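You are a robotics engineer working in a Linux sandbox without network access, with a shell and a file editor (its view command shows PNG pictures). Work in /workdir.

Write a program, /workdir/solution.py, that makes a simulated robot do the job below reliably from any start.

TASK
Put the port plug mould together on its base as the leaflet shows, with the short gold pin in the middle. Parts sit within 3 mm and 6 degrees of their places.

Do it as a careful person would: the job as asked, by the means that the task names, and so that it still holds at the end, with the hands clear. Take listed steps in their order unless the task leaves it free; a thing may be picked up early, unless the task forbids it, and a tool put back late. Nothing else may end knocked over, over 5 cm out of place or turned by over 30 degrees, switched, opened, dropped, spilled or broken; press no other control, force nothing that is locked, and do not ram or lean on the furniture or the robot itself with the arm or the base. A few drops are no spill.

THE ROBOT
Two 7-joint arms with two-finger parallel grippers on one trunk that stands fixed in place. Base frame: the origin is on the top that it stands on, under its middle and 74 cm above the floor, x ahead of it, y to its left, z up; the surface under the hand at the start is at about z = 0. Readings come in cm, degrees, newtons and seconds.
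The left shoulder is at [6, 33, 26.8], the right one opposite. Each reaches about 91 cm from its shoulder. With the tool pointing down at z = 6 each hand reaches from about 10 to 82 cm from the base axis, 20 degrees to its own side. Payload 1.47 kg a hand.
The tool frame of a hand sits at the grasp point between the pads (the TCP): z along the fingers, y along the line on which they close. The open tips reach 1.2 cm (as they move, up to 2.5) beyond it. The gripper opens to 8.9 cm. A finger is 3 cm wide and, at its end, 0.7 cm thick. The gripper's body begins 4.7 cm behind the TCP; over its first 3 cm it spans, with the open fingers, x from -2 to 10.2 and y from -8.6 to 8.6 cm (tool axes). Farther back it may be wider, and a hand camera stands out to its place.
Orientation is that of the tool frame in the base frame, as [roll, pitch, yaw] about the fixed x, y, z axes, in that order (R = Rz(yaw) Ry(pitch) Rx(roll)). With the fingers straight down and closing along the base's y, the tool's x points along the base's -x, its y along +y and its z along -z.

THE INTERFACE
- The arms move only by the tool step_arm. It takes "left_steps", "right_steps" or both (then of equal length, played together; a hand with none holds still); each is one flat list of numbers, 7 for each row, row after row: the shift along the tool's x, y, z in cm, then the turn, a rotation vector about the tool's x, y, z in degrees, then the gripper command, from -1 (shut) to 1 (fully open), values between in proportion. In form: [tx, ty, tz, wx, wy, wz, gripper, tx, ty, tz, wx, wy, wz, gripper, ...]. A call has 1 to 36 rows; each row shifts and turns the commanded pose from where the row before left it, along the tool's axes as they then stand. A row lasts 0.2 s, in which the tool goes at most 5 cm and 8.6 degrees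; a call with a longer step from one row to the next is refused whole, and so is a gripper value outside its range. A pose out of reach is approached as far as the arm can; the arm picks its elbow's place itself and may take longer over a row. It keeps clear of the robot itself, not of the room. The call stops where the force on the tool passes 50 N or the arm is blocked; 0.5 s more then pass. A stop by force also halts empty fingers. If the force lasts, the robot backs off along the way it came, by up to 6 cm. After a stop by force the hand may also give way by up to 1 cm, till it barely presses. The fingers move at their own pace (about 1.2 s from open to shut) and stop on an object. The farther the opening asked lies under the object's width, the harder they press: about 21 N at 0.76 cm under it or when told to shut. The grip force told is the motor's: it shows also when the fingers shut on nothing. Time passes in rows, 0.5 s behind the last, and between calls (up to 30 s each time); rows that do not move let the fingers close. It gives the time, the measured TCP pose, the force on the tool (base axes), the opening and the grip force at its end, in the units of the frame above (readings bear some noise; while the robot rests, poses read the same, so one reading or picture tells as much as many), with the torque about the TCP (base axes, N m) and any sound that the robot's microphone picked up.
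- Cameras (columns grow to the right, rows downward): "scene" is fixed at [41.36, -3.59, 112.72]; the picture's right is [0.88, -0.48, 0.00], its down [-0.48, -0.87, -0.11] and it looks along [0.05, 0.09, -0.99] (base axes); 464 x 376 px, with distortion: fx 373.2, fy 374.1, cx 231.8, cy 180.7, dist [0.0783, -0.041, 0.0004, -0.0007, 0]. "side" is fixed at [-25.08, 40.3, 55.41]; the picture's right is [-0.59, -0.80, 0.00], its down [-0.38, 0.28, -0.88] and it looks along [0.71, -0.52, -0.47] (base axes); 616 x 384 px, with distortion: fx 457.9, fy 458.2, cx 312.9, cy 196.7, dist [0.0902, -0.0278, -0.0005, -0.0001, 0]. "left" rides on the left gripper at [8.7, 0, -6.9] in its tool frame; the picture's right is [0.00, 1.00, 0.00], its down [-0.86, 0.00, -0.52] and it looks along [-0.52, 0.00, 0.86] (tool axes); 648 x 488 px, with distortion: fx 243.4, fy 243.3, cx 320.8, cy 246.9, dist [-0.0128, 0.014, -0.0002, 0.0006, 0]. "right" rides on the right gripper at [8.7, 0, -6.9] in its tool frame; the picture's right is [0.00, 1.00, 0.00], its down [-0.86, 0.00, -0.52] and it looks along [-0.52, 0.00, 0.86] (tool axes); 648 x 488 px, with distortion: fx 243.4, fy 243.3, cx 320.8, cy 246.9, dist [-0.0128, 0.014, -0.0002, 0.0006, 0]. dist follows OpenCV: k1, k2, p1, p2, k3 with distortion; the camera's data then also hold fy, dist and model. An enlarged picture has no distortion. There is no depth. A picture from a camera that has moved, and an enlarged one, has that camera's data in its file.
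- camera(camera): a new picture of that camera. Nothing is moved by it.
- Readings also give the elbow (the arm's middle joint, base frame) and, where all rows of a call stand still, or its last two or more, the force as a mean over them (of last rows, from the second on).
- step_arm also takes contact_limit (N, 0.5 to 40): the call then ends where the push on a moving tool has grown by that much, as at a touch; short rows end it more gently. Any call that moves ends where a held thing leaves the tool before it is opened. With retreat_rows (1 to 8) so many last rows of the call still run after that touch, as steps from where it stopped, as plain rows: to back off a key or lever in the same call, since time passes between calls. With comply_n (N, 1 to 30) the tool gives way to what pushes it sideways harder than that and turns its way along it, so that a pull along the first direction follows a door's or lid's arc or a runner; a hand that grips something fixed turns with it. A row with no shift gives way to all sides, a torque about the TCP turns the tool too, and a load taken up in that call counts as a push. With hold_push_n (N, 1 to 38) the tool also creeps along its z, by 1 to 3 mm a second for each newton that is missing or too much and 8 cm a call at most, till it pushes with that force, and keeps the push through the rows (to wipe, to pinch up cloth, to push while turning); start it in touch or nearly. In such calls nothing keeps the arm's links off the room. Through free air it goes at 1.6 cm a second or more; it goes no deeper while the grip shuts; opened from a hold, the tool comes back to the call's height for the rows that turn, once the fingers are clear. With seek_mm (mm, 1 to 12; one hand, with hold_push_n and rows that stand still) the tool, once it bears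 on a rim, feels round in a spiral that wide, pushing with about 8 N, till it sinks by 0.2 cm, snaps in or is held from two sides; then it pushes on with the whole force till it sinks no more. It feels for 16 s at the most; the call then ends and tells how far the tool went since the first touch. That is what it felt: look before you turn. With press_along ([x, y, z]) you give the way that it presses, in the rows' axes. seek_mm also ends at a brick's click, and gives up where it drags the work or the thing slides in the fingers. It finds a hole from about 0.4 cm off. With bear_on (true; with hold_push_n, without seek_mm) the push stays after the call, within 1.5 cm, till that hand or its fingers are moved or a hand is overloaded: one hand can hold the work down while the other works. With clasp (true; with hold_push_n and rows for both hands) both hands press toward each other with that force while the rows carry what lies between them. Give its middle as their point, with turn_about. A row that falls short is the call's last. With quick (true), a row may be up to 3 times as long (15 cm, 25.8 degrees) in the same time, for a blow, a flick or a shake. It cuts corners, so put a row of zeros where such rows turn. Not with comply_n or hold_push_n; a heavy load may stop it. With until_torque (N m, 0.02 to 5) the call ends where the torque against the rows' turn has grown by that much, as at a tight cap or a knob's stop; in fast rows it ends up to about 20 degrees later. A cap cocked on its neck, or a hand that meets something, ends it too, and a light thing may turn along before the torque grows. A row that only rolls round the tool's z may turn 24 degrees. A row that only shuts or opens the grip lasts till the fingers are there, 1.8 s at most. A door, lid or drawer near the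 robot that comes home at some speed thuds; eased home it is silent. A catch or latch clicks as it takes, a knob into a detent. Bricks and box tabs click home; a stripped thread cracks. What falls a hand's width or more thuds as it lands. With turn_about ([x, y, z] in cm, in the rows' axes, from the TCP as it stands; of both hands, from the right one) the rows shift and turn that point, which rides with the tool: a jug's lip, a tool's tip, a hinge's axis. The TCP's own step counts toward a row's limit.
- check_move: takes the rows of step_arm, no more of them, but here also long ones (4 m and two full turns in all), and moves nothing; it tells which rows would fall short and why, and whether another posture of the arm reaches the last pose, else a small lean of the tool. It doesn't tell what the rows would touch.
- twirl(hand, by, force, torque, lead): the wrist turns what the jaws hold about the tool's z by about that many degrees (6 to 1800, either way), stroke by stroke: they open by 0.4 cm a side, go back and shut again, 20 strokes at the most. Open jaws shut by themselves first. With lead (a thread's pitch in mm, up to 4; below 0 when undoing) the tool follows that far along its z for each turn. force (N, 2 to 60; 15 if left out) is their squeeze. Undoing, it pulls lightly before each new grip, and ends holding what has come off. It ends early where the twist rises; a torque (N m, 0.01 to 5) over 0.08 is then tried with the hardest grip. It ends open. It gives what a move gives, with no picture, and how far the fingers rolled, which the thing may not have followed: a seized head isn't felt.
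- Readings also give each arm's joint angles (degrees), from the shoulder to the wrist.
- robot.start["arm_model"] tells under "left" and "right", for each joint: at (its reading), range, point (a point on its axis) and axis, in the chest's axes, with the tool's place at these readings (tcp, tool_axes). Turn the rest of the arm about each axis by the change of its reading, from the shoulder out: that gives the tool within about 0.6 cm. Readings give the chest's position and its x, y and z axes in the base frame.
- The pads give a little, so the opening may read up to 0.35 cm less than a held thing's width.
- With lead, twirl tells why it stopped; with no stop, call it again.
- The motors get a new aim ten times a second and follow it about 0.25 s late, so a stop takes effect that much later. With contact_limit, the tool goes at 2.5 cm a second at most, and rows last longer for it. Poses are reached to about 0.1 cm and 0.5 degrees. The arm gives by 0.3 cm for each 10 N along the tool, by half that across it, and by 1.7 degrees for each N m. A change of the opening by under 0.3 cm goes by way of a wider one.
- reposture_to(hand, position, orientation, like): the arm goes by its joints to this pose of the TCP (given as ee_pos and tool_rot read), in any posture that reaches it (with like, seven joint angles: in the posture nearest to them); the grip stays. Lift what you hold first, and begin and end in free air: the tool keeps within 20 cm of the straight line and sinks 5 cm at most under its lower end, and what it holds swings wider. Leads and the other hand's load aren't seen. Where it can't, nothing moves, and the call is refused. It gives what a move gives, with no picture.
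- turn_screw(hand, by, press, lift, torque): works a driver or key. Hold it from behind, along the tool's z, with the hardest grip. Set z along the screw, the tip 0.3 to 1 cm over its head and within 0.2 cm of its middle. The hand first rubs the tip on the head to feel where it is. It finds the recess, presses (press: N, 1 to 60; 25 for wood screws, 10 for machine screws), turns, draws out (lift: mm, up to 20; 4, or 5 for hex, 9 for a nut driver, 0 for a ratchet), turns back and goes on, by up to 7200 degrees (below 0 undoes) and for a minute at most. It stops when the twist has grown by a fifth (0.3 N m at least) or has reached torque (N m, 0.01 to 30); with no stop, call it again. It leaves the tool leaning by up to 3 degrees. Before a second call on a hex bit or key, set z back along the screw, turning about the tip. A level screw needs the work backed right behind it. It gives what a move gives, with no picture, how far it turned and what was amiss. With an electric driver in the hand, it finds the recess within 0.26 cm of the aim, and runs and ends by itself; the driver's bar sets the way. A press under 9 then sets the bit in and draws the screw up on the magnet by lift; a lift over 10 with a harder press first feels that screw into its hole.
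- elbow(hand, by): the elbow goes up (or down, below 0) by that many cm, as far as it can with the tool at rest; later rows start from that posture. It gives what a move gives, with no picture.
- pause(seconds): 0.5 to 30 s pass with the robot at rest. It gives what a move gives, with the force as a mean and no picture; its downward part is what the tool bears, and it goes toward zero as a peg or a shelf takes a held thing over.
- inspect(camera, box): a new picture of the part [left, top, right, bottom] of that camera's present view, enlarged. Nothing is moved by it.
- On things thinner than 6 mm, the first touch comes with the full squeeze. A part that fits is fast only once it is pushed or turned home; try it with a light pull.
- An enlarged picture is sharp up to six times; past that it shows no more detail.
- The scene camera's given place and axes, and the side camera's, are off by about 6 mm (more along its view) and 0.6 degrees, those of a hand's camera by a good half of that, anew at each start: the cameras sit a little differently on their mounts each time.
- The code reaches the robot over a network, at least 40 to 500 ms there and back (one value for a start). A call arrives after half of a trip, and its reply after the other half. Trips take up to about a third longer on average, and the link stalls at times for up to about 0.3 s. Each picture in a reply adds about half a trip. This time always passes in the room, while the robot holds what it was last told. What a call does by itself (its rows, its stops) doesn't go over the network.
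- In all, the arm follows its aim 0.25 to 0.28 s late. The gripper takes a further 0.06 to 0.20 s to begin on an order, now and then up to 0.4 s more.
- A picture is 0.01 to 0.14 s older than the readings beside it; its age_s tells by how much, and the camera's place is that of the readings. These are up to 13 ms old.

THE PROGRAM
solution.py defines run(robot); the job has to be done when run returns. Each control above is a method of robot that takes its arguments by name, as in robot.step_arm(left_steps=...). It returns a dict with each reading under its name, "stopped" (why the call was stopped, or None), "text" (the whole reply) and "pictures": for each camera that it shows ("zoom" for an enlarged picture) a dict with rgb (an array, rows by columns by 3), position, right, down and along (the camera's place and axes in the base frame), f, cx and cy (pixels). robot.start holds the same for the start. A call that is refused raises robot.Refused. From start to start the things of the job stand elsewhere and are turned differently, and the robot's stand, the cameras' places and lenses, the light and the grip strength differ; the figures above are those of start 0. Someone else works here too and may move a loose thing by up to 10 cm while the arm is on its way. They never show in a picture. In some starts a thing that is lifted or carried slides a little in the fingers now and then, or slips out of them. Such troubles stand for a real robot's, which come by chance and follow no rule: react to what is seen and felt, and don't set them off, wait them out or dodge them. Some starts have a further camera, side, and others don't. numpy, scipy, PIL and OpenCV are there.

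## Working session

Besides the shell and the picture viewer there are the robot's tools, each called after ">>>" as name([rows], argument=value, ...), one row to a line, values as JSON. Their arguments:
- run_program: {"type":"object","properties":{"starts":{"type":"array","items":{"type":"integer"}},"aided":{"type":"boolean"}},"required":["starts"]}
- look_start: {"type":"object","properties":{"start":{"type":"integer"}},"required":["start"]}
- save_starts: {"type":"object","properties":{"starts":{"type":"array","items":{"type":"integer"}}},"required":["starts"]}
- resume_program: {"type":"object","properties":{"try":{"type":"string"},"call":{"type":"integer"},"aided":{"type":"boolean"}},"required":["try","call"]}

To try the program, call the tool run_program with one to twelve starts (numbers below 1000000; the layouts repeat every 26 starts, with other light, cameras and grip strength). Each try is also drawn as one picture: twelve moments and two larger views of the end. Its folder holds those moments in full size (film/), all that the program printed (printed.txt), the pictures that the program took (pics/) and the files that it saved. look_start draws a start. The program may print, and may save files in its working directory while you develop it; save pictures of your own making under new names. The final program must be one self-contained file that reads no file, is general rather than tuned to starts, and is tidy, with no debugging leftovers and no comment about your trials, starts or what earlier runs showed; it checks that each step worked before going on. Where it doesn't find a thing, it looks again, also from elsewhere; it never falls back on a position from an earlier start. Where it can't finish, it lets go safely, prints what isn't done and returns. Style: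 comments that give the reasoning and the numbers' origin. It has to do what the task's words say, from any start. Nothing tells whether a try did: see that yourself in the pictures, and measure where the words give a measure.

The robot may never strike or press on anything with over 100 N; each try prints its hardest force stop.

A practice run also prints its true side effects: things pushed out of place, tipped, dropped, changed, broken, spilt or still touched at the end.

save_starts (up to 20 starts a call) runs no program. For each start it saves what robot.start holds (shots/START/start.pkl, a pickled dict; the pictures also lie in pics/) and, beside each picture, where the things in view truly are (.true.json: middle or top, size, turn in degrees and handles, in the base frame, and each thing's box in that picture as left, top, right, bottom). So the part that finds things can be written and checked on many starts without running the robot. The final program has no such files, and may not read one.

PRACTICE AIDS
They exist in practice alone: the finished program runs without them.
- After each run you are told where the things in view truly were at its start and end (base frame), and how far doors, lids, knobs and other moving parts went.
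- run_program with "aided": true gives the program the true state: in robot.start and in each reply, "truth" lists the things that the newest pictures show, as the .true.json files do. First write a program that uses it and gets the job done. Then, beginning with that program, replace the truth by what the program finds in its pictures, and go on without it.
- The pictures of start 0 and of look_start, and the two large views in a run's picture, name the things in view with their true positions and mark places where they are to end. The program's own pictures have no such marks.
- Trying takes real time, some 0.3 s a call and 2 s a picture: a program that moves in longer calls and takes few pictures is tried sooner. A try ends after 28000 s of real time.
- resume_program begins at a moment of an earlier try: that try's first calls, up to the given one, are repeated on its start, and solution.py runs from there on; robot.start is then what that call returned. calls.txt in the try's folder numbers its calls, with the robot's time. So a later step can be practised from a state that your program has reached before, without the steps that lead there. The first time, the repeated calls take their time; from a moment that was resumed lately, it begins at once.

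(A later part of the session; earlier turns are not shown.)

```bash
cd /workdir; cat src/70_hands.py
```

```text
# ---------------------------------------------------------------------------
# Handling: taking a part up, setting it down, drawing it along, and seating it
# ---------------------------------------------------------------------------

TOUCH = 4                # N: well over the force readings' noise of about 1 N
# Where to try a part that has landed on a rim. The bores leave 0.5 mm all round, and the hand scatters by as much.
TAPS = [moved(turn("z", 137.5 * n), (0.04 * math.sqrt(n), 0, 0)) for n in range(14)]


class Handler(Planner):
    def __init__(self, robot):
        super().__init__(robot)
        self.below = None    # while the hand is down on a visit: that visit, and the tool pose at its end

    def move(self, goal):
        """A move through what should be free air, which ends at a touch."""
        stop = self.rig.line(self.hand, goal, contact_limit=TOUCH)
        if stop:
            self.touches += [self.rig.tool(self.hand)] * (self.held is None)
            raise Setback(stop)
        self.rig.sample(self.hand)

    def back_out(self):
        """Leaves a visit by the way that was checked for it."""
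        if self.below:
            (visit, end), self.below = self.below, None
            rig, hand = self.rig, self.hand
            rise = end[2, 3] + visit.knee[2] - rig.aims[hand][2, 3]
            stop = rise > 0.1 and rig.line(hand, shift(*visit.knee * rise / visit.knee[2]) @ rig.aims[hand], pace=0.5)
            if not stop and rise > -0.5 and length((rig.aims[hand] - shift(*visit.knee) @ end)[:2, 3]) > 1:
                stop = rig.line(hand, shift(*visit.knee) @ end)
            stop = stop or rig.line(hand, shift(*visit.high) @ end)
            if stop:
                self.below = visit, end
                raise Setback(stop)

    def come_down(self, part, visit):
        """Brings the open hand to the knee over a loose part, looking again on the way. Gives the tool pose below."""
        rig, hand = self.rig, visit.hand
        # The visit's pose may be one of the part's twins, or a spot on its top.
        twin = inverse(part.resting()) @ visit.pose
        self.park(HANDS[hand == "left"])
        rig.open(hand, visit.opening)
        self.travel(hand, visit.posture)
        self.check_round(hand, part.middle)
        for at_knee in (False, True):
            if part not in self.loose or self.refit(hand, part) is False:
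                raise Setback(f"the {part.kind.name} is not where it was")
            self.below = visit, visit.hold.tool(part.pose @ twin)
            if not at_knee:
                self.move(shift(*visit.knee) @ self.below[1])
        return self.below[1]

    def take(self, part, visit):
        rig, hand = self.rig, visit.hand
        end = self.come_down(part, visit)
        try:
            self.move(end)
        except Setback:
            # The fingers may have shifted it, or it doesn't lie as was thought.
            self.lose(part)
            raise
        self.forget(part)
        part.pose = end @ visit.hold.pose
        view = rig.look_at(hand, part)
        found = fit(part, [view], freedom(xy=0.1, yaw=0.5), self.things())
        self.held, self.hold = part, Hold(part.kind, inverse(rig.tool(hand)) @ found.pose, visit.hold.width)
        # The pads bring the part to their middle.
        self.hold.pose[1, 3] -= moved(self.hold.pose, part.kind.middle)[1]
        rig.open(hand, 0)
        log('gripped', part.kind.name, rig.width(hand), rig.now[hand + '_gripper_force'], self.hold.pose[:3,3]-visit.hold.pose[:3,3])
        self.check_grip()
        self.below = visit, rig.aims[hand]
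        self.back_out()
        self.see_held()

    def check_grip(self):
        if self.held and abs(self.rig.width(self.hand) - self.hold.width) > 0.4:
            raise Setback(f"the {self.held.kind.name} is not in the fingers")

    def see_held(self):
        """Measures how the part sits in the fingers."""
        self.check_grip()
        rig, part, hold = self.rig, self.held, self.hold
        view = rig.look_at(self.hand, Thing(part.shape, rig.tool(self.hand) @ hold.pose))
        tool = rig.tool(self.hand)
        part.pose = tool @ hold.pose
        found = fit_held(part, view, tool, self.things(part))
        log('hold', (inverse(tool) @ found.pose - hold.pose)[:3, 3], twist(inverse(tool) @ found.pose @ inverse(hold.pose)), f'{found.share:.2f}', 'SLID' if found.share < 0.55 or length((found.pose - part.pose)[:3, 3]) > 0.12 else '')
        part.pose, hold.pose = found.pose, inverse(tool) @ found.pose

    def let_go(self, opening):
        self.held.pose = self.rig.tool(self.hand) @ self.hold.pose
        self.held = None
        self.rig.open(self.hand, opening)
        self.below = self.below[0], self.rig.tool(self.hand)
        self.back_out()

    def set_down(self, visit):
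        """Sets the held part on the table."""
        rig, hand, part = self.rig, self.hand, self.held
        self.travel(hand, visit.posture)
        self.see_held()
        self.check_round(hand, visit.pose[:3, 3])
        self.below = visit, self.hold.tool(visit.pose)
        self.move(shift(*visit.knee) @ self.below[1])
        self.see_held()
        self.move(shift(z=0.5) @ self.hold.tool(visit.pose))
        # The table takes the part's weight first, so a light push shows that it is down.
        rig.line(hand, shift(z=-1) @ rig.aims[hand], pace=0.15, contact_limit=TOUCH)
        self.check_grip()
        self.let_go(visit.opening)
        rest = part.kind.rests[Part(part.kind, visit.pose).rest]
        part.pose, part.foot = flat(*part.middle[:2], yaw_of(part.pose @ inverse(rest))) @ rest, 0.0
        self.loose.append(part)
        # On its side it may have rolled.
        if not part.rest:
            self.refit(hand, part)
        elif not self.inspect(part):
            self.lose(part)

    def drag(self, part, visit, way):
        """Presses on a part and draws it along. The finger tips hold much better than the table, at 0.35."""
        rig, hand = self.rig, visit.hand
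        self.move(self.come_down(part, visit))
        rig.line(hand, shift(z=-1.2) @ rig.aims[hand], pace=0.15, contact_limit=TOUCH)
        start, down = rig.tool(hand), (-rig.aims[hand][2, :3]).tolist()
        rig.line(hand, shift(*way) @ rig.aims[hand], pace=0.4, hold_push_n=7, press_along=down)
        part.pose = shift(*(rig.tool(hand) - start)[:2, 3]) @ part.pose
        # The push has left the arm's own aim under the hand, and only a free hand shows where it is.
        rig.line(hand, shift(z=1.2) @ rig.aims[hand], pace=0.5)
        rig.sample(hand)
        self.back_out()
        if part.fallen:
            self.lose(part)
        elif self.refit(hand, part) is False:
            self.spot_parts(hand)

    def host_of(self, step):
        return next(part for part in [self.base] + self.placed if part.kind is step.host)

    def see_mould(self, host):
        """Measures the base and the host anew, since each posture has its own small error. Gives the picture."""
        view = self.rig.look_at(self.hand, host)
        for thing in dict.fromkeys((self.base, host)) if view else ():
            found = fit(thing, [view], freedom(xy=0.1, z=0.03, yaw=0.3), self.things(thing))
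            if found.share > 0.6 and found.count > 20:
                if thing is self.base:
                    self.rebase(found.pose)
                thing.pose = found.pose
        return view

    def line_up(self, step, visit):
        """The tool pose that has the held part on its seat, from new pictures of both."""
        host = self.host_of(step)
        self.see_held()
        self.see_mould(host)
        seat = moved(host.pose, (step.x, 0, step.foot - host.foot))
        # The visit says which way round; the planned ways are multiples of 30 degrees.
        yaw = yaw_of(host.pose) + 30 * round(yaw_of(inverse(self.table) @ visit.pose) / 30)
        end = self.hold.tool(flat(*seat[:2], yaw, seat[2]))
        self.below = visit, end
        return end

    def seat(self, step, visit):
        """Lines the held part up over its seat, from high up and again from nearby, and sets it there."""
        planned = moved(self.hold.tool(visit.pose), (0, 0, -10))
        self.travel(self.hand, visit.posture)
        for rise in (1.2, 0.3):
            end = self.line_up(step, visit)
            # A part that has only slid down leaves the hand more room; one that has swung shifts the hand's body.
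            if length((moved(end, (0, 0, -10)) - planned)[:2]) > 0.6:
                raise Setback(f"the {step.kind.name} has swung, so the hand's way must be checked again")
            self.move(shift(z=step.entry - step.foot + rise) @ end)
        self.push_home(step, visit, end)
        self.let_go(visit.opening)

    def push_home(self, step, visit, end):
        """Lowers the part till it bears on its seat. Where it catches, it is lifted a little and tried again."""
        rig, hand = self.rig, self.hand
        tare, depth, is_pin = rig.felt(hand), step.entry - step.foot, step.kind in PINS

        def lower(aim, height, pace, limit):
            """Gives how high over its seat the part stays, and the aim that a push from the side asks for, if any."""
            stop = rig.line(hand, shift(z=height) @ aim, pace=pace, contact_limit=limit)
            push = (rig.felt(hand) - tare)[:2]
            self.check_grip()
            off = (rig.tool(hand) - end)[:3, 3]
            log('lowered', step.kind.name, _p(inverse(self.table) @ rig.tool(hand) @ self.hold.pose), 'off', off[:2], f'left {off[2]:.2f} of {depth:.1f}', bool(stop), rig.now[hand + '_force'] - tare)
            return off[2], [shift(*off[:2] + 0.04 * push / length(push)) @ end] if length(push) > 1.5 else []

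        # At the entry it may meet a rim or a loose pin's tip, so the push is light.
        aim = end
        for tap in TAPS:
            left, asked = lower(aim, max(depth - 0.5, -0.25), 0.2, TOUCH if is_pin else 7)
            if left < depth - 0.22:
                break
            if is_pin and 0 < left - depth < 0.3:
                self.correct_depth(left - depth)
            rig.line(hand, shift(z=0.3) @ rig.aims[hand])
            end = self.line_up(step, visit)
            aim = next(iter(asked), shift(*tap) @ end)
            rig.line(hand, shift(z=depth + 0.3) @ aim)
        else:
            raise Setback(f"the {step.kind.name} doesn't go in")
        # A pin's head is home by now. Other parts only rub from here on, or catch 0.8 cm or more over their seats.
        aim = next(iter(asked), aim)
        for tap in TAPS[1:9]:
            if is_pin:
                return
            left, asked = lower(aim, -0.25, 0.5, 12)
            if left < 0.35:
                return
            rig.line(hand, shift(z=0.3) @ rig.aims[hand])
            aim = next(iter(asked), shift(*tap) @ end)
            rig.line(hand, shift(z=left + 0.3) @ aim)
        raise Setback(f"the {step.kind.name} doesn't go home")

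    def correct_depth(self, lower):
        """Touch has shown the held part to hang lower than thought: it is that much farther along the line of sight."""
        foot = self.hold.pose[:3, 3]
        sight = foot - (self.rig.lenses[self.hand] @ self.rig.mounts[self.hand])[:3, 3]
        self.hold.pose = shift(*sight * lower / -(sight @ self.hold.pose[:3, 2])) @ self.hold.pose

    def see_seated(self, step):
        """The part, if the hand's camera shows it on its seat."""
        host = self.host_of(step)
        view = self.see_mould(host)
        if view is None:
            return None
        part = Part(step.kind, host.pose @ shift(step.x, 0, step.foot - host.foot), step.foot)
        found = fit(part, [view], freedom(xy=0.1, z=0.03 * step.kind.radius, yaw=0 if step.kind.round else 1), self.things())
        log('seated', part.kind.name, (inverse(part.pose) @ found.pose)[:3, 3], found.share, found.count, colour_share(Part(part.kind, found.pose), view, self.things()))
        return Part(step.kind, found.pose, step.foot) if found.share > 0.55 and length((found.pose - part.pose)[:3, 3]) < 0.25 else None

    def find_seated(self, step):
        """The part, if it is on its seat as seen from where the hand is, or else from one of two sides."""
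        seat, part = moved(self.table, (step.x, 0, step.foot)), self.see_seated(step)
        for headings in (range(-120, 0, 30), range(30, 121, 30)):
            if not part and self.aim_camera(self.hand, seat, 25, [(heading, 0) for heading in headings]):
                part = self.see_seated(step)
        if not part:
            self.lost.setdefault(step.kind, seat)
        return part
```

```bash
cd /workdir; cat src/60_scene.py
```

```text
# ---------------------------------------------------------------------------
# Knowing where everything is, and getting about in it
# ---------------------------------------------------------------------------

# Upper arm upright, hand high and turned a little inward: clear of the wall and of the other arm's work.
PARKED = np.array([15.0, 0, 0, 55, 0, 115, 0])
# The most telling colours and the largest things first, so that their likes aren't taken for smaller ones.
LOOSE_KINDS = (RACK, CAVITY, COVER, RETAINER, CORE, EJECTOR, SPACER, RING, BUSH, INSERT, SPRING)
PINS = (GOLD_PIN, STEEL_PIN)


class Scene:
    def __init__(self, robot):
        self.rig = Rig(robot)
        self.chance = np.random.default_rng(0)
        self.base = Part(BASE, None)
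        self.room = []
        self.loose, self.placed = [], []
        self.hand = None                 # the one at work; the other is parked
        self.held = self.hold = None     # the part in it, and how it sits there
        self.lost = {}                   # where each kind of part has lately gone missing
        self.touches = []                # the tool poses in which a hand has lately met something unforeseen
        self.came_by = dict.fromkeys(HANDS, [])    # the postures that each arm passed on its last way

    @property
    def table(self):
        """The base's pose, with y toward the wall."""
        return self.base.pose

    def things(self, *but):
        return [thing for thing in [self.base, *self.placed, *self.loose, self.held] if thing and thing not in but]

    def forget(self, *parts):
        self.loose = [part for part in self.loose if part not in parts]

    def rebase(self, pose):
        """Takes a new measure of the base; what has been placed on it goes along."""
        change = pose @ inverse(self.table)
        for part in [self.base] + self.placed:
            part.pose = change @ part.pose

    # -- getting about ------------------------------------------------------

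    def space(self, hand, *but, other_parked=False):
        other = HANDS[hand == "left"]
        body = self.rig.body(other)
        if other_parked:
            chain = self.rig.chains[other]
            body = [Thing(Shape(balls=np.column_stack([chain.balls(PARKED[None])[0], chain.radii]))),
                    Thing(gripper(FULL_OPENING), chain.tools(PARKED[None])[0])]
        return Space(self.rig.chains[hand], self.table, self.room, body, self.things(self.held, *but), self.touches)

    def travel(self, hand, posture):
        """Takes the arm to a posture by a checked way, with the other arm parked."""
        if posture is not PARKED:
            self.park(HANDS[hand == "left"])
            self.hand = hand
        shape = gripper(self.rig.width(hand))
        if self.held and hand == self.hand:
            shape = self.hold.laden(shape)
        space, back = self.space(hand), self.came_by[hand][::-1]
        route = space.route(self.rig.posture(hand), posture, shape, self.chance)
        if route is None and back:
            # The way into a tight place is also a way out of it.
            route = space.route(back[-1], posture, shape, self.chance)
            route = route and back + route
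        if route is None:
            self.rig.chains[hand].refuse(posture)
            raise Setback(f"no way for the {hand} arm")
        self.came_by[hand] = []
        for via in route:
            self.came_by[hand].append(self.rig.posture(hand))
            stop = self.rig.swing(hand, via)
            if stop:
                raise Setback(stop)

    def park(self, hand):
        if length(self.rig.tool(hand)[:3, 3] - self.rig.chains[hand].tools(PARKED[None])[0, :3, 3]) > 3:
            self.travel(hand, PARKED)

    def aim_camera(self, hand, point, distance, stances):
        """Brings the hand's camera to look at the point, from the best of the stances (heading, tilt).

        At heading 0 the camera is on the hand's far side; at tilt 31 it looks straight down. Gives whether one of them could be reached.
        """
        rig = self.rig
        away = point - rig.chains[hand].shoulder
        tools = []
        for heading, tilt in stances:
            tool = turn("z", math.degrees(math.atan2(away[1], away[0])) + 180 + heading) @ DOWN @ turn("y", tilt)
            lens = tool @ rig.lenses[hand]
            tools.append(shift(*(point - distance * lens[:3, 2] - lens[:3, 3])) @ tool)
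        tools, shape = np.array(tools), gripper(rig.width(hand))
        space = self.space(hand, other_parked=True)
        tools = tools[space.hand_gaps(tools, shape, 2) > 0]
        options = space.postures(tools, shape, rig.posture(hand))
        try:
            if options:
                self.travel(hand, options[0][2])
        except Setback:
            return False
        return bool(options)

    # -- the fixed things ---------------------------------------------------

    def find_room(self):
        """Finds the base and the leaflet; the wall and the table's edges follow from them."""
        rig = self.rig
        views = rig.first
        for attempt in range(3):
            found = [(settle(BASE, pose, view), camera) for camera, view in views.items()
                     for pose in spots(BASE, view, (10, -50), (90, 50), 3)]
            # The hand cameras are nearer and better placed than the fixed ones, so they come first.
            found = [(f.share + (camera in HANDS), f.pose) for f, camera in found if f.share > 0.6 and f.count > 180]
            base = max(found, key=lambda f: f[0])[1] if found else None
            leaflet = None if base is None else find_leaflet(base, [views[c] for c in views if c != "side"])
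            if leaflet is not None:
                self.base.pose = base if (inverse(base) @ leaflet)[1, 3] > 0 else base @ turn("z", 180)
                self.room = [Thing(LEAFLET, leaflet @ LEAFLET_STANCE), Thing(LEAFLET_FOOT, leaflet), Thing(MAST)]
                rig.screens = self.room
                return
            # Nothing is known of the room yet, but straight up is free, and gives a wider view.
            for hand in HANDS:
                rig.line(hand, shift(z=6) @ rig.aims[hand])
            views = {camera: rig.look(camera) for camera in views}
        raise Setback("the base and the leaflet are not to be seen")

    def calibrate(self, hand):
        """Finds how the hand's camera really sits, from the base seen from all round.

        Turning the hand shows the camera's offset; leaning it and changing the distance show its tilt.
        """
        rig, views = self.rig, []
        self.park(HANDS[hand == "left"])
        rig.open(hand, FULL_OPENING)
        for aside in (0, 25):
            for heading, tilt, distance in ((-110, 0, 27), (-55, -25, 36), (0, 0, 25), (0, 20, 38), (55, -25, 26), (110, 0, 34)):
                stances = [(heading + aside + change, tilt) for change in (0, -20, 20)]
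                if self.aim_camera(hand, moved(self.table, (0, 0, 4)), distance, stances):
                    views.append(rig.look_at(hand, self.base))
            # Good fits bear out 0.74 of the edges and more.
            found = len(views) > 3 and fit_mount(self.table, views, rig.mounts[hand], self.loose)
            if found and found.share > 0.62:
                return self.rebase(found.pose)
        raise Setback(f"the {hand} camera could not be calibrated")

    # -- the loose things ---------------------------------------------------

    def missing(self):
        """The kinds of which some part is not accounted for."""
        known = [part.kind for part in self.things()]
        wanted = [RACK] + [step.kind for step in STEPS]
        return [kind for kind in LOOSE_KINDS + PINS if known.count(kind) < wanted.count(kind)]

    def on_table(self, place):
        local = moved(inverse(self.table), place)[..., :2]
        return (local > TABLE_LOW).all(-1) & (local < TABLE_HIGH).all(-1)

    def overlaps(self, part, depth=0.4):
        skin = moved(part.pose, part.shape.skin())
        return any(thing.distance(skin).min() < -depth or thing.distance(part.middle[None])[0] < 0
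                   for thing in self.things(part) + self.room)

    def bears_out(self, part, found, view):
        """Whether the view shows the part there. True fits have 0.7 and more of their edges, false ones under 0.5."""
        return found.share > 0.6 and found.count > 20 and colour_share(part, view, self.things(part)) > 0.35

    def spot_parts(self, camera, wide=None):
        """Looks for the missing parts from where the camera is: the whole view first, then each likely spot closely."""
        if self.missing():
            wide = wide or self.rig.look(camera)
        for kind in self.missing():
            # Pins stand in the rack only.
            if kind not in PINS:
                self.spot_kind(camera, wide, kind)
        self.spot_pins(camera)

    def spot_kind(self, camera, wide, kind):
        corners = moved(self.table, grid(*zip(TABLE_LOW, TABLE_HIGH), [0]))[:, :2]
        for rough in spots(kind, wide, corners.min(0), corners.max(0), 12):
            middle = np.append(Part(kind, rough).middle[:2], 0.3)
            if kind not in self.missing():
                return
            if not self.on_table(middle) or any(t.distance(middle[None])[0] < 0.3 for t in self.things() + self.room):
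                continue
            view = self.rig.look_at(camera, Thing(kind.shape, rough), border=3)
            if view is not None:
                # A small patch of colour tells little of a part's heading.
                found = settle(kind, rough, view, self.things(), swing=15 if kind.radius > 4 else 90)
                part = Part(kind, found.pose)
                # A corner alone would fit a plate either way round.
                whole = view.project(moved(part.pose, kind.shape.corners()))[1].all()
                if whole and self.bears_out(part, found, view) and not self.overlaps(part):
                    self.loose.append(part)

    def spot_pins(self, camera):
        rack = next((part for part in self.loose if part.kind is RACK), None)
        if rack is None or not set(PINS) & set(self.missing()) or not self.refit(camera, rack):
            return
        for x, y in RACK_HOLES:
            pose = rack.pose @ shift(x, y, RACK_FLOOR)
            if any(length(part.pose[:3, 3] - pose[:3, 3]) < 1 for part in self.loose):
                continue
            view = self.rig.look_at(camera, Thing(STEEL_PIN.shape, pose))
            for kind in PINS:
                if view is not None and kind in self.missing():
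                    found = settle(kind, pose, view, self.things(), radius=0.4)
                    part = Part(kind, found.pose, RACK_FLOOR)
                    if self.bears_out(part, found, view):
                        self.loose.append(part)
                        break

    def refit(self, camera, part):
        """Looks closely at a loose part. Gives whether it is there, or None if the view can't tell; if gone, it is forgotten."""
        others = self.things(part)
        view = self.rig.look_at(camera, part)
        if view is None or len(outline(part, view, others)[0]) <= 20:
            return None
        if part.fallen:
            # It has been measured from all sides, which one view may better but can't overrule.
            found = fit(Thing(part.shape, part.resting()), [view], freedom(xy=0.15, yaw=1), others, 0.2, shift(*part.middle))
        else:
            found = settle(part.kind, part.resting(), view, others, radius=0.8, swing=3)
        if found.share > 0.55:
            part.pose = found.pose
            return True
        return None if part.fallen else self.lose(part)

    def lose(self, part):
        self.lost[part.kind] = part.middle
        self.forget(part, *[pin for pin in self.loose if part.kind is RACK and pin.foot == RACK_FLOOR])
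        return False

    def confirm_round(self, hand, place, wide):
        """Makes sure that the parts round a place are still where they were; one may have been moved by 10 cm."""
        for part in list(self.loose):
            others = self.things(part)
            if part.distance(place[None])[0] < 20 and len(outline(part, wide, others)[0]) > 20:
                found = fit(part, [wide], freedom(xy=0.2, yaw=1), others)
                if not self.bears_out(Part(part.kind, found.pose), found, wide):
                    self.refit(hand, part)

    def check_round(self, hand, place):
        """Before the hand goes down at a place: nothing must have come to lie there since its way was planned."""
        wide = self.rig.look(hand)
        self.confirm_round(hand, place, wide)
        known = len(self.loose)
        self.spot_parts(hand, wide)
        for part in self.loose[known:]:
            if part.distance(place[None])[0] < 15:
                raise Setback(f"the {part.kind.name} has turned up in a new place")

    def look_round(self, point, distance, stances):
        """Aims the camera of the hand at work, or else the other's. Gives whether one of them got there."""
        return any(self.aim_camera(hand, point, distance, list(stances)) for hand in sorted(HANDS, key=lambda h: h != self.hand))

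    def views_round(self, point, reach):
        """Four pictures of all within reach of a point: from three sides and from above, or, far out, from the near side."""
        corners = point + grid([-reach, reach], [-reach, reach], [0])
        sides = [(range(heading - 30, heading + 31, 15), (0, -15, 15)) for heading in (-100, 0, 100)]
        sides += [(range(-90, 91, 30), (28,))] + [(range(heading - 15, heading + 16, 15), (50, 65)) for heading in (-50, 50, 0)]
        views = (self.rig.look(self.hand, corners) for side in sides if self.look_round(point, 28, list(itertools.product(*side))))
        return list(itertools.islice(filter(None, views), 4))

    def inspect(self, part):
        """Looks closely from all sides where a part is thought to be, and takes it as it shows there. Gives whether it does."""
        views = self.views_round(part.middle, part.kind.size + 1.5)
        found, merit = best_guess(part.kind, views, self.things(part), part.middle, 2, self.chance) if views else (None, 0)
        if views: log('EXAMINE close', part.kind.name, _p(found.pose), f'{merit:.2f}', len(views), 'foot', found.foot)
        if merit > 1.15:
            self.forget(part)
            self.loose.append(found)
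        return merit > 1.15

    def examine(self, point):
        """Looks for the missing parts round a place, however they may have come to rest: widely, then each closely."""
        views = self.views_round(point, 11)
        for kind in self.missing():
            while views and kind in self.missing():
                part, merit = best_guess(kind, views, self.things(), point, 11, self.chance)
                log('EXAMINE wide', kind.name, _p(part.pose), f'{merit:.2f}', len(views))
                if merit < 0.88 or not self.inspect(part):
                    break

    def odd_spot(self, kind, wide, examined, near=None):
        """Where the view shows something unknown that is like the kind, away from the places examined; or None.

        With near, only within 30 cm of that place.
        """
        # The table's edges and the plates under the arms look much like bare metal parts.
        plates = Shape(rods=[(*chain.shoulder[:2], 12.5, 0, 2) for chain in self.rig.chains.values()] + [(0, 0, 6, 0, 2)])
        traces = Traces(wide, self.things(), [Thing(BEYOND, self.table), Thing(plates)])
        places = moved(self.table, grid(*[spaced(low, high, 0.4) for low, high in zip(TABLE_LOW, TABLE_HIGH)], [0.5]))
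        pixels, inside = wide.project(places)
        x, y = pixels[inside].astype(int).T
        places = places[inside][traces.patches(kind)[y, x, 0] == 1]
        for other in examined:
            places = places[length(places - other) > 8]
        places = places if near is None else places[length(places - near) < 30]
        if len(places):
            pose, rating = hunt(kind, [traces], places * (1, 1, 0), self.chance)[0]
            log('ODD', kind.name, _p(pose), f'{rating:.2f}')
            if rating > 0.8:
                return moved(pose, kind.middle)
        return None

    def overviews(self, distance, tilts, start=None):
        """Wide views from over the table's middle and its ends, then round the mast, which hides much; or from a start outward."""
        stations = [*moved(self.table, [(0, 5, 0), (30, 0, 0), (-30, 0, 0), (40, 20, 0), (-40, 20, 0), (40, -20, 0),
                                        (-40, -20, 0)]), *np.array([(8, 0, 0), (0, 12, 0), (0, -12, 0)])]
        if start is not None:
            stations = sorted(stations + [start], key=lambda station: length(station - start))
        for station in stations:
            if self.look_round(station, distance, list(itertools.product(range(-120, 121, 30), tilts))):
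                yield self.rig.look(self.hand)

    def survey(self):
        """Looks over the table till every part is found."""
        for wide in itertools.chain(self.overviews(48, (-25, -10)), self.overviews(40, (15, 30, 45))):
            self.spot_parts(self.hand, wide)
            if not self.missing():
                return

    def search(self, kind):
        """Looks for a part that may have fallen: first where it went missing, then all over, then again from aslant."""
        last_seen = self.lost.pop(kind) * (1, 1, 0) if kind in self.lost else None
        examined = []

        def clues(wide):
            if last_seen is not None:
                yield from (self.odd_spot(kind, wide, examined, last_seen), last_seen, self.table[:3, 3])
            yield self.odd_spot(kind, wide, examined)

        for wide in itertools.chain(self.overviews(42, (15, 30, 45), last_seen), self.overviews(34, (-15, 0), last_seen)):
            if last_seen is not None:
                self.confirm_round(self.hand, last_seen, wide)
            known = list(self.loose)
            self.spot_parts(self.hand, wide)
            # One view can't be trusted to tell which way up a part has landed.
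            for part in [part for part in self.loose if part not in known and part.kind not in (RACK, *PINS)]:
                self.inspect(part)
            for point in clues(wide) if kind in self.missing() else ():
                if point is not None and all(length(point * (1, 1, 0) - other) > 6 for other in examined):
                    examined.append(point * (1, 1, 0))
                    self.examine(point * (1, 1, 0) + (0, 0, 2))
                    if kind not in self.missing():
                        break
            if kind not in self.missing():
                return
```

```bash
cd /workdir; cat src/10_geometry.py src/20_parts.py src/25_body.py | cut -c1-220
```

```text
import contextlib
import functools
import itertools
import math

import cv2
import numpy as np
from scipy.spatial.transform import Rotation


# ---------------------------------------------------------------------------
# Poses: 4 x 4 matrices in the robot's base frame, in cm and degrees
# ---------------------------------------------------------------------------

def frame(rotation=None, place=(0, 0, 0)):
    pose = np.eye(4)
    if rotation is not None:
        pose[:3, :3] = rotation
    pose[:3, 3] = place
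    return pose


def shift(x=0.0, y=0.0, z=0.0):
    return frame(place=(x, y, z))


def turn(axis, degrees):
    i = "xyz".index(axis)
    j, k = (i + 1) % 3, (i + 2) % 3
    pose = np.eye(4)
    pose[j, j] = pose[k, k] = math.cos(math.radians(degrees))
    pose[k, j] = math.sin(math.radians(degrees))
    pose[j, k] = -pose[k, j]
    return pose


def flat(x, y, yaw=0.0, z=0.0):
    return shift(x, y, z) @ turn("z", yaw)


def inverse(pose):
    return frame(pose[:3, :3].T, -pose[:3, :3].T @ pose[:3, 3])


def moved(pose, points):
    return np.asarray(points, float) @ pose[:3, :3].T + pose[:3, 3]


def nudged(pose, step, pivot):
    """The pose shifted by step[:3] and turned by step[3:] (radians) about the pivot."""
    spin = cv2.Rodrigues(np.array(step[3:], float))[0]
    return frame(spin, pivot + step[:3] - spin @ pivot) @ pose


def twist(rotation):
    """Rotation vector in degrees."""
    return Rotation.from_matrix(rotation[..., :3, :3]).as_rotvec(degrees=True)


def yaw_of(pose):
    return math.degrees(math.atan2(pose[1, 0], pose[0, 0]))


def lean_of(pose):
    return math.degrees(math.acos(np.clip(pose[2, 2], -1, 1)))


def wrapped(degrees, period=360):
    return (degrees + period / 2) % period - period / 2


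def length(vectors):
    return np.sqrt(np.einsum("...i,...i", vectors, vectors))


def grid(*axes):
    return np.stack(np.meshgrid(*axes, indexing="ij"), -1).reshape(-1, len(axes))


def spaced(low, high, step):
    return np.linspace(low, high, int(math.ceil((high - low) / step)) + 1)


def first_of(options):
    """The first of them that has come to something, or None."""
    return next(filter(None, options), None)


def cross(a, b):
    """np.cross, without its overhead on small arrays."""
    i, j = [1, 2, 0], [2, 0, 1]
    return a[..., i] * b[..., j] - a[..., j] * b[..., i]


class Shape:
    """Solids that hide and block things, and the edges that show on them.

    boxes: x0, x1, y0, y1, z0, z1     rods: x, y, radius, z0, z1
    balls: x, y, z, radius            rims: x, y, radius, z (circles that show)
    hoops: radius, z, the wire's radius (rings of round wire about the z axis, which show but hide nothing)
    """

    def __init__(self, boxes=(), rods=(), balls=(), rims=(), hoops=()):
        self.boxes = np.array(boxes, float).reshape(-1, 3, 2)
        self.rods = np.array(rods, float).reshape(-1, 5)
        self.balls = np.array(balls, float).reshape(-1, 4)
        self.rims, self.hoops = list(rims), list(hoops)
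        self._creases = self._corners = self._skin = None

    @staticmethod
    def _along(a, b, count):
        a, b = np.array(a, float), np.array(b, float)
        share = (np.arange(count)[:, None] + 1) / (count + 1)
        return np.hstack([a + share * (b - a), np.tile((b - a) / length(b - a), (count, 1))])

    @staticmethod
    def _round(x, y, radius, z):
        t = np.linspace(0, 2 * np.pi, 16 if radius < 0.6 else 32, endpoint=False)
        c, s, zero = np.cos(t), np.sin(t), 0 * t
        return np.column_stack([x + radius * c, y + radius * s, z + zero, -s, c, zero])

    def edges(self, eye):
        """Points on the edges, seen from the eye, and the edges' directions there."""
        if self._creases is None:
            lines = [(a, b) for box in self.boxes for a, b in itertools.combinations(grid(*box), 2) if np.sum(a != b) == 1]
            self._creases = [self._along(a, b, int(np.clip(2.5 * math.dist(a, b), 3, 30))) for a, b in lines]
            self._creases += [self._round(*rim) for rim in self.rims]
        parts = list(self._creases)
        for radius, z, wire in self.hoops:
            core = self._round(0, 0, radius, z)
            aside = cross(core[:, 3:], eye - core[:, :3])
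            aside = np.hstack([wire * aside / length(aside)[:, None], 0 * aside])
            parts += [core + aside, core - aside]
        for x, y, radius, z0, z1 in self.rods:
            away = math.hypot(eye[0] - x, eye[1] - y)
            # A very short rod stands for a chamfer, which has no straight sides.
            if away > 2 * radius and z1 - z0 > 0.35:
                toward, side = math.atan2(eye[1] - y, eye[0] - x), math.acos(radius / away)
                for t in (toward + side, toward - side):
                    at = (x + radius * math.cos(t), y + radius * math.sin(t))
                    parts.append(self._along((*at, z0), (*at, z1), int(np.clip(4 * (z1 - z0), 3, 16))))
        parts = np.vstack(parts)
        return parts[:, :3], parts[:, 3:]

    def hides(self, points, eye, grow=0.0):
        """Which of the points lie behind or inside a solid, seen from the eye."""
        start, way = points[:, None], (eye - points)[:, None] + 1e-9
        hidden = np.zeros(len(points), bool)
        if len(self.boxes):
            a, b = (self.boxes[:, :, 0] - grow - start) / way, (self.boxes[:, :, 1] + grow - start) / way
            enter, leave = np.minimum(a, b).max(2), np.maximum(a, b).min(2)
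            hidden |= (np.maximum(enter, 0) < np.minimum(leave, 1)).any(1)
        if len(self.rods):
            off, speed = start[..., :2] - self.rods[:, :2], (way[..., :2] ** 2).sum(2)
            nearest = -(off * way[..., :2]).sum(2) / speed
            half = np.sqrt(np.maximum(nearest ** 2 - ((off ** 2).sum(2) - (self.rods[:, 2] + grow) ** 2) / speed, 0))
            a = (self.rods[:, 3] - grow - start[..., 2]) / way[..., 2]
            b = (self.rods[:, 4] + grow - start[..., 2]) / way[..., 2]
            enter = np.maximum(nearest - half, np.minimum(a, b))
            leave = np.minimum(nearest + half, np.maximum(a, b))
            hidden |= (np.maximum(enter, 0) < np.minimum(leave, 1)).any(1)
        if len(self.balls):
            off = self.balls[:, :3] - start
            share = np.clip((off * way).sum(2) / (way ** 2).sum(2), 0, 1)
            hidden |= (length(off - share[..., None] * way) < self.balls[:, 3] + grow).any(1)
        return hidden

    def distance(self, points):
        """How far each point is from the nearest solid (below 0 inside it)."""
        points = np.asarray(points)[..., None, :]
        nearest, overs = np.full(points.shape[:-2], np.inf), []
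        if len(self.boxes):
            overs.append([np.maximum(self.boxes[:, i, 0] - points[..., i], points[..., i] - self.boxes[:, i, 1]) for i in range(3)])
        if len(self.rods):
            height = np.maximum(self.rods[:, 3] - points[..., 2], points[..., 2] - self.rods[:, 4])
            overs.append([length(points[..., :2] - self.rods[:, :2]) - self.rods[:, 2], height])
        for over in map(np.array, overs):
            nearest = np.minimum(nearest, (np.sqrt((np.maximum(over, 0) ** 2).sum(0)) + np.minimum(over.max(0), 0)).min(-1))
        if len(self.balls):
            nearest = np.minimum(nearest, (length(points - self.balls[:, :3]) - self.balls[:, 3]).min(-1))
        return nearest

    def corners(self):
        """The corners of the boxes, and twelve points round each end of each rod."""
        if self._corners is None:
            t = np.arange(12) * np.pi / 6
            self._corners = np.vstack([grid(*box) for box in self.boxes] + [
                np.column_stack([x + radius * np.cos(t), y + radius * np.sin(t), z + 0 * t])
                for x, y, radius, *ends in self.rods for z in ends])
        return self._corners

    def skin(self):
        """Points on the surface, closer together than a finger is thick (0.7 cm)."""
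        if self._skin is None:
            parts = []
            for box in self.boxes:
                points = grid(*[spaced(low, high, 0.65) for low, high in box])
                parts.append(points[((points == box[:, 0]) | (points == box[:, 1])).any(1)])
            for x, y, radius, z0, z1 in self.rods:
                t, z = grid(spaced(0, 2 * np.pi, min(0.5 / radius, np.pi / 4))[1:], spaced(z0, z1, 0.65)).T
                parts.append(np.column_stack([x + radius * np.cos(t), y + radius * np.sin(t), z]))
            self._skin = np.vstack(parts)
        return self._skin


class Thing:
    """A shape at a pose."""

    def __init__(self, shape, pose=None):
        self.shape, self.pose = shape, np.eye(4) if pose is None else pose

    def hides(self, points, eye, grow=0.0):
        back = inverse(self.pose)
        return self.shape.hides(moved(back, points), moved(back, eye), grow)

    def distance(self, points):
        return self.shape.distance(moved(inverse(self.pose), points))


# ---------------------------------------------------------------------------
# The kit. Sizes were measured on close pictures from a calibrated hand camera.
# Each thing's origin is the middle of its foot; x is the mould's long way.
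# ---------------------------------------------------------------------------

# Tints as log(R/G), log(B/G), log brightness. WOOD is the table's usual one; the
# others are relative to the table's in the same picture, in light and in shade.
WOOD = np.array([0.21, -0.29])
COLOURS = {
    "wood": [(0, 0, 0), (0.03, -0.03, -0.6), (-0.06, 0.1, 0.1)],
    "dark": [(-0.19, 0.3, -1.0)],
    "grey": [(-0.19, 0.28, -0.2)],
    "white": [(-0.19, 0.26, 0.35)],
    "blue": [(-0.7, 0.77, 0), (-0.45, 0.6, 0)],
    "green": [(-0.72, -0.11, -0.3), (-0.45, 0.0, -0.2)],
    "red": [(0.76, 0.14, 0), (0.45, 0.2, 0), (0.1, 0.24, 0.1)],
    "yellow": [(0.03, -0.7, 0), (0.03, -1.2, -0.2)],
    "copper": [(0.3, -0.3, -0.2), (0.6, -0.5, -0.6)],
}
METAL = ("dark", "grey", "white")
# How far a hand camera may sit off its given place: cm, then radians.
MOUNT_ERROR = np.array([0.3, 0.3, 0.5, 0.006, 0.006, 0.006])

PILLARS = [(x, y) for x in (-6.2, 6.2) for y in (-1.7, 1.7)]
GUIDES = [(-3.7, 0), (3.7, 0)]
CAVITIES = [(-2.0, 0), (2.0, 0)]
MIDDLE = [(0, 0)]
BASE_TOP = 1.6
PILLAR_TOP = 11.2


class Kind:
    """What a part looks like, and how it is held: across its y, by its top.

    falls are the turns (axis, degrees) after which it may come to rest; a part that flips is the same either way up.
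    """

    def __init__(self, name, shape, colours, width=0.0, bite=0.0, falls=(), flips=False):
        self.name, self.shape, self.colours = name, shape, colours
        self.flips = flips
        self.width = width    # between the pads
        self.bite = bite      # how far the finger tips reach down its sides
        corners = shape.corners()
        self.height = max([corners[:, 2].max()] + [z + wire for _, z, wire in shape.hoops])
        self.radius = length(corners[:, :2]).max()
        self.middle = np.array([0, 0, self.height / 2])
        self.size = length(corners - self.middle).max()
        self.round = not len(shape.boxes)
        self.rests = [np.eye(4)]
        for axis, degrees in falls:
            # A part with a head lies aslant, with its middle as low as can be.
            tipped = [turn(axis, degrees + slant) @ shift(*-self.middle) for slant in (range(-15, 16) if self.round else [0])]
            rise, rest = min(((-moved(pose, corners)[:, 2].min(), pose) for pose in tipped), key=lambda pair: pair[0])
            self.rests.append(shift(z=rise) @ rest)
        # The turns that leave it as it was.
        self.twins = np.array([shift(*self.middle) @ turn("x", flip) @ turn("z", spin) @ shift(*-self.middle)
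                               for flip in (0, 180)[:1 + flips] for spin in range(0, 360, 15 if self.round else 180)])

    def squared(self, pose):
        """The twin of a pose that is nearest to one of the rests."""
        if self.round:
            pose = pose @ turn("z", math.degrees(math.atan2(-pose[2, 1], -pose[2, 0])))
        return min(pose @ self.twins, key=lambda twin: round(Part(self, twin).slant))


class Part(Thing):
    def __init__(self, kind, pose, foot=0.0):
        super().__init__(kind.shape, pose)
        self.kind = kind
        self.foot = foot    # the height over the table of its lowest point

    @property
    def middle(self):
        return moved(self.pose, self.kind.middle)

    @property
    def rest(self):
        """Which of its kind's rests it is nearest to; 0 is standing."""
        return int(np.argmax([rest[2, :3] @ self.pose[2, :3] for rest in self.kind.rests]))

    @property
    def slant(self):
        """By how many degrees it leans from that rest."""
        return lean_of(self.pose @ inverse(self.kind.rests[self.rest]))

    @property
    def astray(self):
        """Whether it leans on something, or rests on something other than the table or the rack's floor."""
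        return self.slant > 4 or self.foot not in (0, RACK_FLOOR)

    @property
    def fallen(self):
        return bool(self.rest) or self.astray

    def heights(self):
        return moved(self.pose, self.shape.corners())[:, 2]

    def resting(self):
        """Its pose, brought to the height at which it ought to rest."""
        return shift(z=self.foot - self.heights().min()) @ self.pose

    def twins(self):
        """The resting poses that are all one for this part, and in the same rest."""
        poses = self.resting() @ self.kind.twins
        likeness = poses[:, 2, :3] @ self.kind.rests[self.rest][2, :3]
        return poses[likeness > likeness.max() - 0.02]


def holes(places, radius, z):
    return [(x, y, radius, z) for x, y in places]


def plate(name, size, colours, bite, bores, below=None):
    """The bores show on its top, and also underneath unless others are given for that side."""
    x, y, z = size
    rims = [rim for side, height in ((bores, z), (below or bores, 0)) for places, radius in side for rim in holes(places, radius, height)]
    falls = [("y", 90), ("x", 90)] + [("y", 180)] * bool(below)
    return Kind(name, Shape([(-x / 2, x / 2, -y / 2, y / 2, 0, z)], rims=rims), colours, y, bite, falls, flips=not below)


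def pin(name, height, colours):
    shape = Shape(rods=[(0, 0, 0.7, 0, 0.4), (0, 0, 0.4, 0.4, height - 0.3), (0, 0, 0.26, height - 0.3, height)],
                  rims=[(0, 0, 0.7, 0), (0, 0, 0.7, 0.4), (0, 0, 0.27, height)])
    return Kind(name, shape, colours, 0.8, 1.9, [("y", 90)])


# The base's edges are bevelled, so its outline shows a little lower than its top.
BASE = Kind("base", Shape(
    [(-9.94, 9.94, -4.7, 4.7, 0, 1.44)],
    rods=[(x, y, 0.49, BASE_TOP, 10.5) for x, y in PILLARS] + [(x, y, 0.39, BASE_TOP, 5.4) for x, y in GUIDES]
    + [(x, y, 0.29, PILLAR_TOP - 0.3, PILLAR_TOP) for x, y in PILLARS],
    rims=holes(PILLARS, 0.295, PILLAR_TOP) + holes(GUIDES, 0.23, 5.88)), METAL)
RACK_HOLES = [(x, 0) for x in (-6.75, -2.25, 2.25, 6.75)]
RACK_FLOOR = 2.6
RACK = plate("pin rack", (18.05, 4.44, 4.0), ("white", "grey"), 0, [(RACK_HOLES, 0.75)])
# The leaflet is an A3 board that leans back over its flat foot; its origin is on its front edge.
LEAFLET = Shape([(-21, 21, 0, 30.2, -0.1, 0)])
LEAFLET_STANCE = shift(z=0.25) @ turn("x", 90 - 28.8)
LEAFLET_FOOT = Shape([(-21, 21, 0, 18.5, 0, 0.25)])
# The base is screwed to the table. In its frame, with y toward the leaflet, the top runs between
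# these corners; the wall rises behind the high y, and a partition beyond the low x.
TABLE_LOW, TABLE_HIGH = np.array([-61.5, -39.4]), np.array([61.5, 49.2])
# All that is beyond the top's edges or within 1 cm of them.
BEYOND = Shape([(-500, TABLE_LOW[0] + 1, -500, 500, -1, 0), (TABLE_HIGH[0] - 1, 500, -500, 500, -1, 0),
                (-500, 500, -500, TABLE_LOW[1] + 1, -1, 0), (-500, 500, TABLE_HIGH[1] - 1, 500, -1, 0)])

EJECTOR = plate("ejector plate", (9.4, 5.6, 1.2), ("dark", "grey"), 1.0,
                [(GUIDES, 0.45), (CAVITIES + MIDDLE, 0.75)], [(GUIDES, 0.45)])
GOLD_PIN = pin("gold pin", 5.6, ("yellow", "copper"))
STEEL_PIN = pin("ejector pin", 6.8, METAL)
RETAINER = plate("retainer plate", (9.4, 5.6, 1.0), ("blue",), 0.82, [(GUIDES + CAVITIES + MIDDLE, 0.445)])
SPRING = Kind("spring", Shape(rods=[(0, 0, 0.755, 0, 2.02)], rims=[(0, 0, 0.8, 0.16)], hoops=[(0.655, 2.1, 0.115)]),
              ("yellow",), 1.54, 1.35, [("y", 90)], flips=True)
SPACER = plate("spacer block", (2.6, 5.6, 4.6), METAL, 1.4, [([(0, -1.7), (0, 1.7)], 0.57)])
CORE = plate("core plate", (15, 5.6, 1.8), ("white", "grey"), 1.5,
             [(PILLARS, 0.55), (MIDDLE, 0.44), (CAVITIES, 1.03)], [(PILLARS, 0.55), (MIDDLE + CAVITIES, 0.47)])
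INSERT = Kind("core insert", Shape(rods=[(0, 0, 1.0, 0, 0.8), (0, 0, 0.83, 0.8, 1.88), (0, 0, 0.69, 1.88, 2.0)],
                                   rims=[(0, 0, 0.455, 0), (0, 0, 0.86, 0), (0, 0, 1.0, 0.16), (0, 0, 1.0, 0.8),
                                         (0, 0, 0.7, 2.0), (0, 0, 0.455, 2.0)]),
              ("copper",), 1.66, 0.9, [("y", 90), ("y", 180)])
CAVITY = plate("cavity plate", (15, 5.6, 2.2), ("green",), 1.8,
               [(PILLARS, 0.565), (MIDDLE, 0.665)], [(PILLARS, 0.565), (MIDDLE, 0.665), (CAVITIES, 0.97)])
COVER = plate("cover plate", (15, 5.6, 1.2), ("red",), 1.0, [(PILLARS, 0.565), (MIDDLE, 0.665)])
BUSH = Kind("sprue bush", Shape(rods=[(0, 0, 0.6, 0, 3.4), (0, 0, 1.29, 3.4, 4.46), (0, 0, 1.14, 4.46, 4.6)],
                                rims=[(0, 0, 0.41, 0), (0, 0, 0.6, 0.2), (0, 0, 1.29, 3.4), (0, 0, 1.15, 4.6), (0, 0, 0.345, 4.6)]),
            METAL, 2.6, 1.0, [("y", 90), ("y", 180)])
RING = Kind("locating ring", Shape(rods=[(0, 0, 2.48, 0, 1.15)], rims=[(0, 0, 2.45, 0), (0, 0, 2.45, 1.15), (0, 0, 1.46, 1.15)]),
            ("dark", "grey"), 5.0, 0.95, flips=True)


class Step:
    """One part's seat: x along its host's long way, and heights over the table.

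    The host is the thing whose holes or pins say where the part must go; entry is the
    height of the part's foot at which it first meets them.
    """

    def __init__(self, kind, x, foot, entry, host=BASE):
        self.kind, self.x, self.foot, self.entry, self.host = kind, x, foot, entry, host


# The leaflet's order. The gold pin goes in before the longer two, which would stand in the fingers' way.
STEPS = [
    Step(EJECTOR, 0, 1.6, 5.9),
    Step(GOLD_PIN, 0, 2.4, 2.8, EJECTOR),
    Step(STEEL_PIN, -2.0, 2.4, 2.8, EJECTOR), Step(STEEL_PIN, 2.0, 2.4, 2.8, EJECTOR),
    Step(RETAINER, 0, 2.8, 9.2, EJECTOR),
    Step(SPRING, -3.7, 3.8, 5.9), Step(SPRING, 3.7, 3.8, 5.9),
    Step(SPACER, -6.2, 1.6, PILLAR_TOP), Step(SPACER, 6.2, 1.6, PILLAR_TOP),
    Step(CORE, 0, 6.2, PILLAR_TOP),
    Step(INSERT, -2.0, 7.2, 9.2, CORE), Step(INSERT, 2.0, 7.2, 9.2, CORE),
    Step(CAVITY, 0, 8.0, PILLAR_TOP),
    Step(COVER, 0, 10.2, PILLAR_TOP),
    Step(BUSH, 0, 8.0, 11.4, COVER),
    Step(RING, 0, 11.4, 12.6, BUSH),
]


# ---------------------------------------------------------------------------
# The robot's body, measured on pictures of it from the fixed cameras
# ---------------------------------------------------------------------------

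HANDS = ("left", "right")
FULL_OPENING = 8.88
WRIST = 24.7    # from the TCP back to the flange's axis crossing
WRIST_REACH = 72.2    # from the shoulder to that crossing, at the most
# Balls that cover the right arm with all joints at 0 (the left is its mirror image):
# the link they ride on (0 is the fixed foot), x, y, z from the shoulder, radius.
ARM_BALLS = np.array([
    (0, 0, 0, -24, 6.3), (0, 0, 0, -19, 5.4), (0, 0, 0, -14, 5.4), (0, 0, 0, -8, 5.4),
    (1, 0, 0, 0, 5.5), (1, 0, -2, 0, 5.5),
    (2, 0, 7.5, 0, 5.5), (2, 0, 7, 5, 5.2), (2, 0, 4, 10, 5), (2, 0, 8, 14, 4.2), (2, 0, 0, 14, 5),
    (3, 0, 0, 20, 5), (3, 2.5, 0, 25, 5), (3, 5.25, 0, 29.3, 5), (3, 5.25, 2, 29.3, 5),
    (4, 5.25, -7, 29.3, 5), (4, 3, -6.5, 34, 5), (4, -2.5, 0, 36, 4.8), (4, -1, -3, 39, 4.5), (4, -2.5, 0, 43, 4.5),
    (5, -2.5, 0, 48, 4.5), (5, -2.5, -3, 52, 4), (5, -2.5, -7, 57, 3.2), (5, -2.5, -7, 63.5, 3.8),
    (6, -2.5, 0, 63.5, 4.8), (6, -10.1, 0, 63.5, 4.8), (6, -10.1, 0, 69, 4.8)])
# Between the arms stands a mast on a round foot and a bracket; it leans away from the table.
MAST = Shape([(-4, 7.35, -2.65, 2.65, 8.8, 10.9), (-3.7, 3.7, -3.1, 3.1, 4.5, 6.4)],
             rods=[(0, 0, 5.0, 0, 4.5), (0, 0, 2.8, 6.4, 8.8), (-7.3, 0, 3.9, 7.5, 12.3)],
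             balls=[(-0.3 - 0.26 * rise, 0, 11 + rise, max(2.1, rise / 9)) for rise in range(0, 76, 2)])


def finger_tips(opening):
    """How far the tips reach beyond the TCP: each finger swings on a 5.5 cm link."""
    return math.sqrt(5.5 ** 2 - (opening / 2 - 0.9) ** 2) - 2.97


@functools.lru_cache(256)
def gripper(opening):
    """The hand's shape in the tool frame."""
    y, tip = opening / 2, finger_tips(opening)
    finger = [(-1.6, 1.6, y, y + 0.7, tip - 4.1, tip),                    # pad
              (-0.9, 0.9, y + 0.7, y + 1.3, tip - 4.1, tip - 0.9),        # its back
              (-1.5, 1.5, y + 0.3, y + 2.1, -4.7, tip - 3.9),             # the linkage, in three steps out to its elbow
              (-1.0, 1.0, y + 0.3, y + 3.3, tip - 8.5, tip - 4.7),
              (-0.7, 0.7, y + 3.3, 5.45 + 0.76 * y, -9.2, tip - 5.5 - 0.1 * y)]
    mirrored = [(x0, x1, -y1, -y0, z0, z1) for x0, x1, y0, y1, z0, z1 in finger]
    body = [(-2.0, 2.0, -5.1, 5.1, -7.7, -4.7), (-3.0, 3.0, -5.6, 5.6, -10.5, -7.7), (-3.8, 3.8, -5.6, 5.6, -17, -10.5),
            (-5.7, -3.6, -1.7, 1.7, -12.6, -8.2), (3.0, 8.0, -1.2, 1.2, -12.6, -8.4),    # a plug, the camera's strut
            (7.6, 8.6, -1.25, 1.25, -9.6, -7.0), (8.6, 11.0, -1.25, 1.25, -9.6, -6.3)]   # the camera
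    return Shape(finger + mirrored + body)


def fingers_and_nose(opening):
    """The part of the hand that its own camera can see."""
    return Shape(gripper(opening).boxes[:11])


class Chain:
    """One arm's kinematics, for many postures at once (n x 7 joint angles)."""

    def __init__(self, start, hand):
        model = start["arm_model"][hand]
        chest = frame(np.array(start["chest axes"], float).T, start["chest position"])
        self.at, self.range = np.array(model["at"], float), np.array(model["range"], float)
        self.points = moved(chest, model["point"])
        self.axes = np.array(model["axis"]) @ chest[:3, :3].T
        self.axes /= length(self.axes)[:, None]
        self.skews = np.array([np.cross(np.eye(3), axis) for axis in self.axes])
        self.rest = chest @ frame(Rotation.from_matrix(np.array(model["tool_axes"]).T).as_matrix(), model["tcp"])
        self.shoulder, self.side = self.points[0], 1 if hand == "right" else -1
        self.refused = np.zeros((0, 7))    # postures that the controller would not take
        self.link_of, self.radii = ARM_BALLS[:, 0].astype(int), ARM_BALLS[:, 4]
        centres = np.column_stack([ARM_BALLS[:, 1:4] * (1, self.side, 1) + self.shoulder, np.ones(len(ARM_BALLS))])
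        self.centres = np.linalg.solve(self.links(np.zeros((1, 7)))[0, self.link_of], centres[..., None])

    def links(self, postures):
        """How the foot and each link have moved from where the model describes them."""
        angles = np.radians(postures - self.at)[..., None, None]
        joints = np.tile(np.eye(4), (len(postures), 8, 1, 1))
        spins = np.eye(3) + np.sin(angles) * self.skews + (1 - np.cos(angles)) * (self.skews @ self.skews)
        joints[:, 1:, :3, :3] = spins
        joints[:, 1:, :3, 3] = self.points - (spins @ self.points[..., None])[..., 0]
        for i in range(2, 8):
            joints[:, i] = joints[:, i - 1] @ joints[:, i]
        return joints

    def refuse(self, *postures):
        self.refused = np.vstack([self.refused, *postures])

    def tools(self, postures):
        return self.links(postures)[:, 7] @ self.rest

    def balls(self, postures):
        return (self.links(postures)[:, self.link_of] @ self.centres)[..., :3, 0]

    def solve(self, goals, postures, swivel=True):
        """Postures near the given ones that reach the goals, and which of them do.

        Without swivel the third joint stays as given, which settles the elbow's place.
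        """
        postures = np.array(postures, float)
        busy = np.arange(len(postures))
        # Stay 8 degrees off the joints' ends, where the controller swings the elbow about.
        low, high = self.range[:, 0] + 8, self.range[:, 1] - 8
        for _ in range(40):
            links = self.links(postures[busy])
            tools = links[:, 7] @ self.rest
            # A radian weighs as much as 30 cm, about the hand's length.
            errors = np.hstack([goals[busy, :3, 3] - tools[:, :3, 3],
                                30 * np.radians(twist(goals[busy, :3, :3] @ tools[:, :3, :3].transpose(0, 2, 1)))])
            open_ = length(errors) > 0.02
            busy, links, tools, errors = busy[open_], links[open_, :7], tools[open_], errors[open_]
            if not len(busy):
                break
            axes = (links[..., :3, :3] @ self.axes[..., None])[..., 0]
            points = (links[..., :3, :3] @ self.points[..., None])[..., 0] + links[..., :3, 3]
            effect = np.concatenate([cross(axes, tools[:, None, :3, 3] - points), 30 * axes], 2)
            effect[:, 2] *= swivel
            steps = (effect @ np.linalg.solve(effect.transpose(0, 2, 1) @ effect + np.eye(6), errors[..., None]))[..., 0]
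            steps /= np.maximum(1, np.abs(steps).max(1, keepdims=True) / 0.4)
            postures[busy] = np.clip(postures[busy] + np.degrees(steps), low, high)
        return postures, ~np.isin(np.arange(len(postures)), busy)

    def guesses(self, goals, swivel):
        """Elbow-up postures that face the goals, to start solving from."""
        wrists = goals[:, :3, 3] - WRIST * goals[:, :3, 2] - self.shoulder
        facing = np.degrees(np.arctan2(wrists[:, 1], wrists[:, 0]))
        # The last joint reads 0 with the camera on the hand's far side; the tool's y tells its heading.
        heading = np.degrees(np.arctan2(goals[:, 0, 1], -goals[:, 1, 1]))
        out = length(wrists[:, :2])
        postures = np.zeros((len(goals), 7))
        postures[:, 0] = facing * self.side - swivel
        postures[:, 1] = np.interp(out, (10, 40, 70), (-45, 0, 60))
        postures[:, 2] = swivel
        postures[:, 3] = np.interp(out, (10, 40, 70), (165, 125, 50))
        postures[:, 5] = 60
        postures[:, 6] = wrapped(facing - heading) * self.side
        return postures
```

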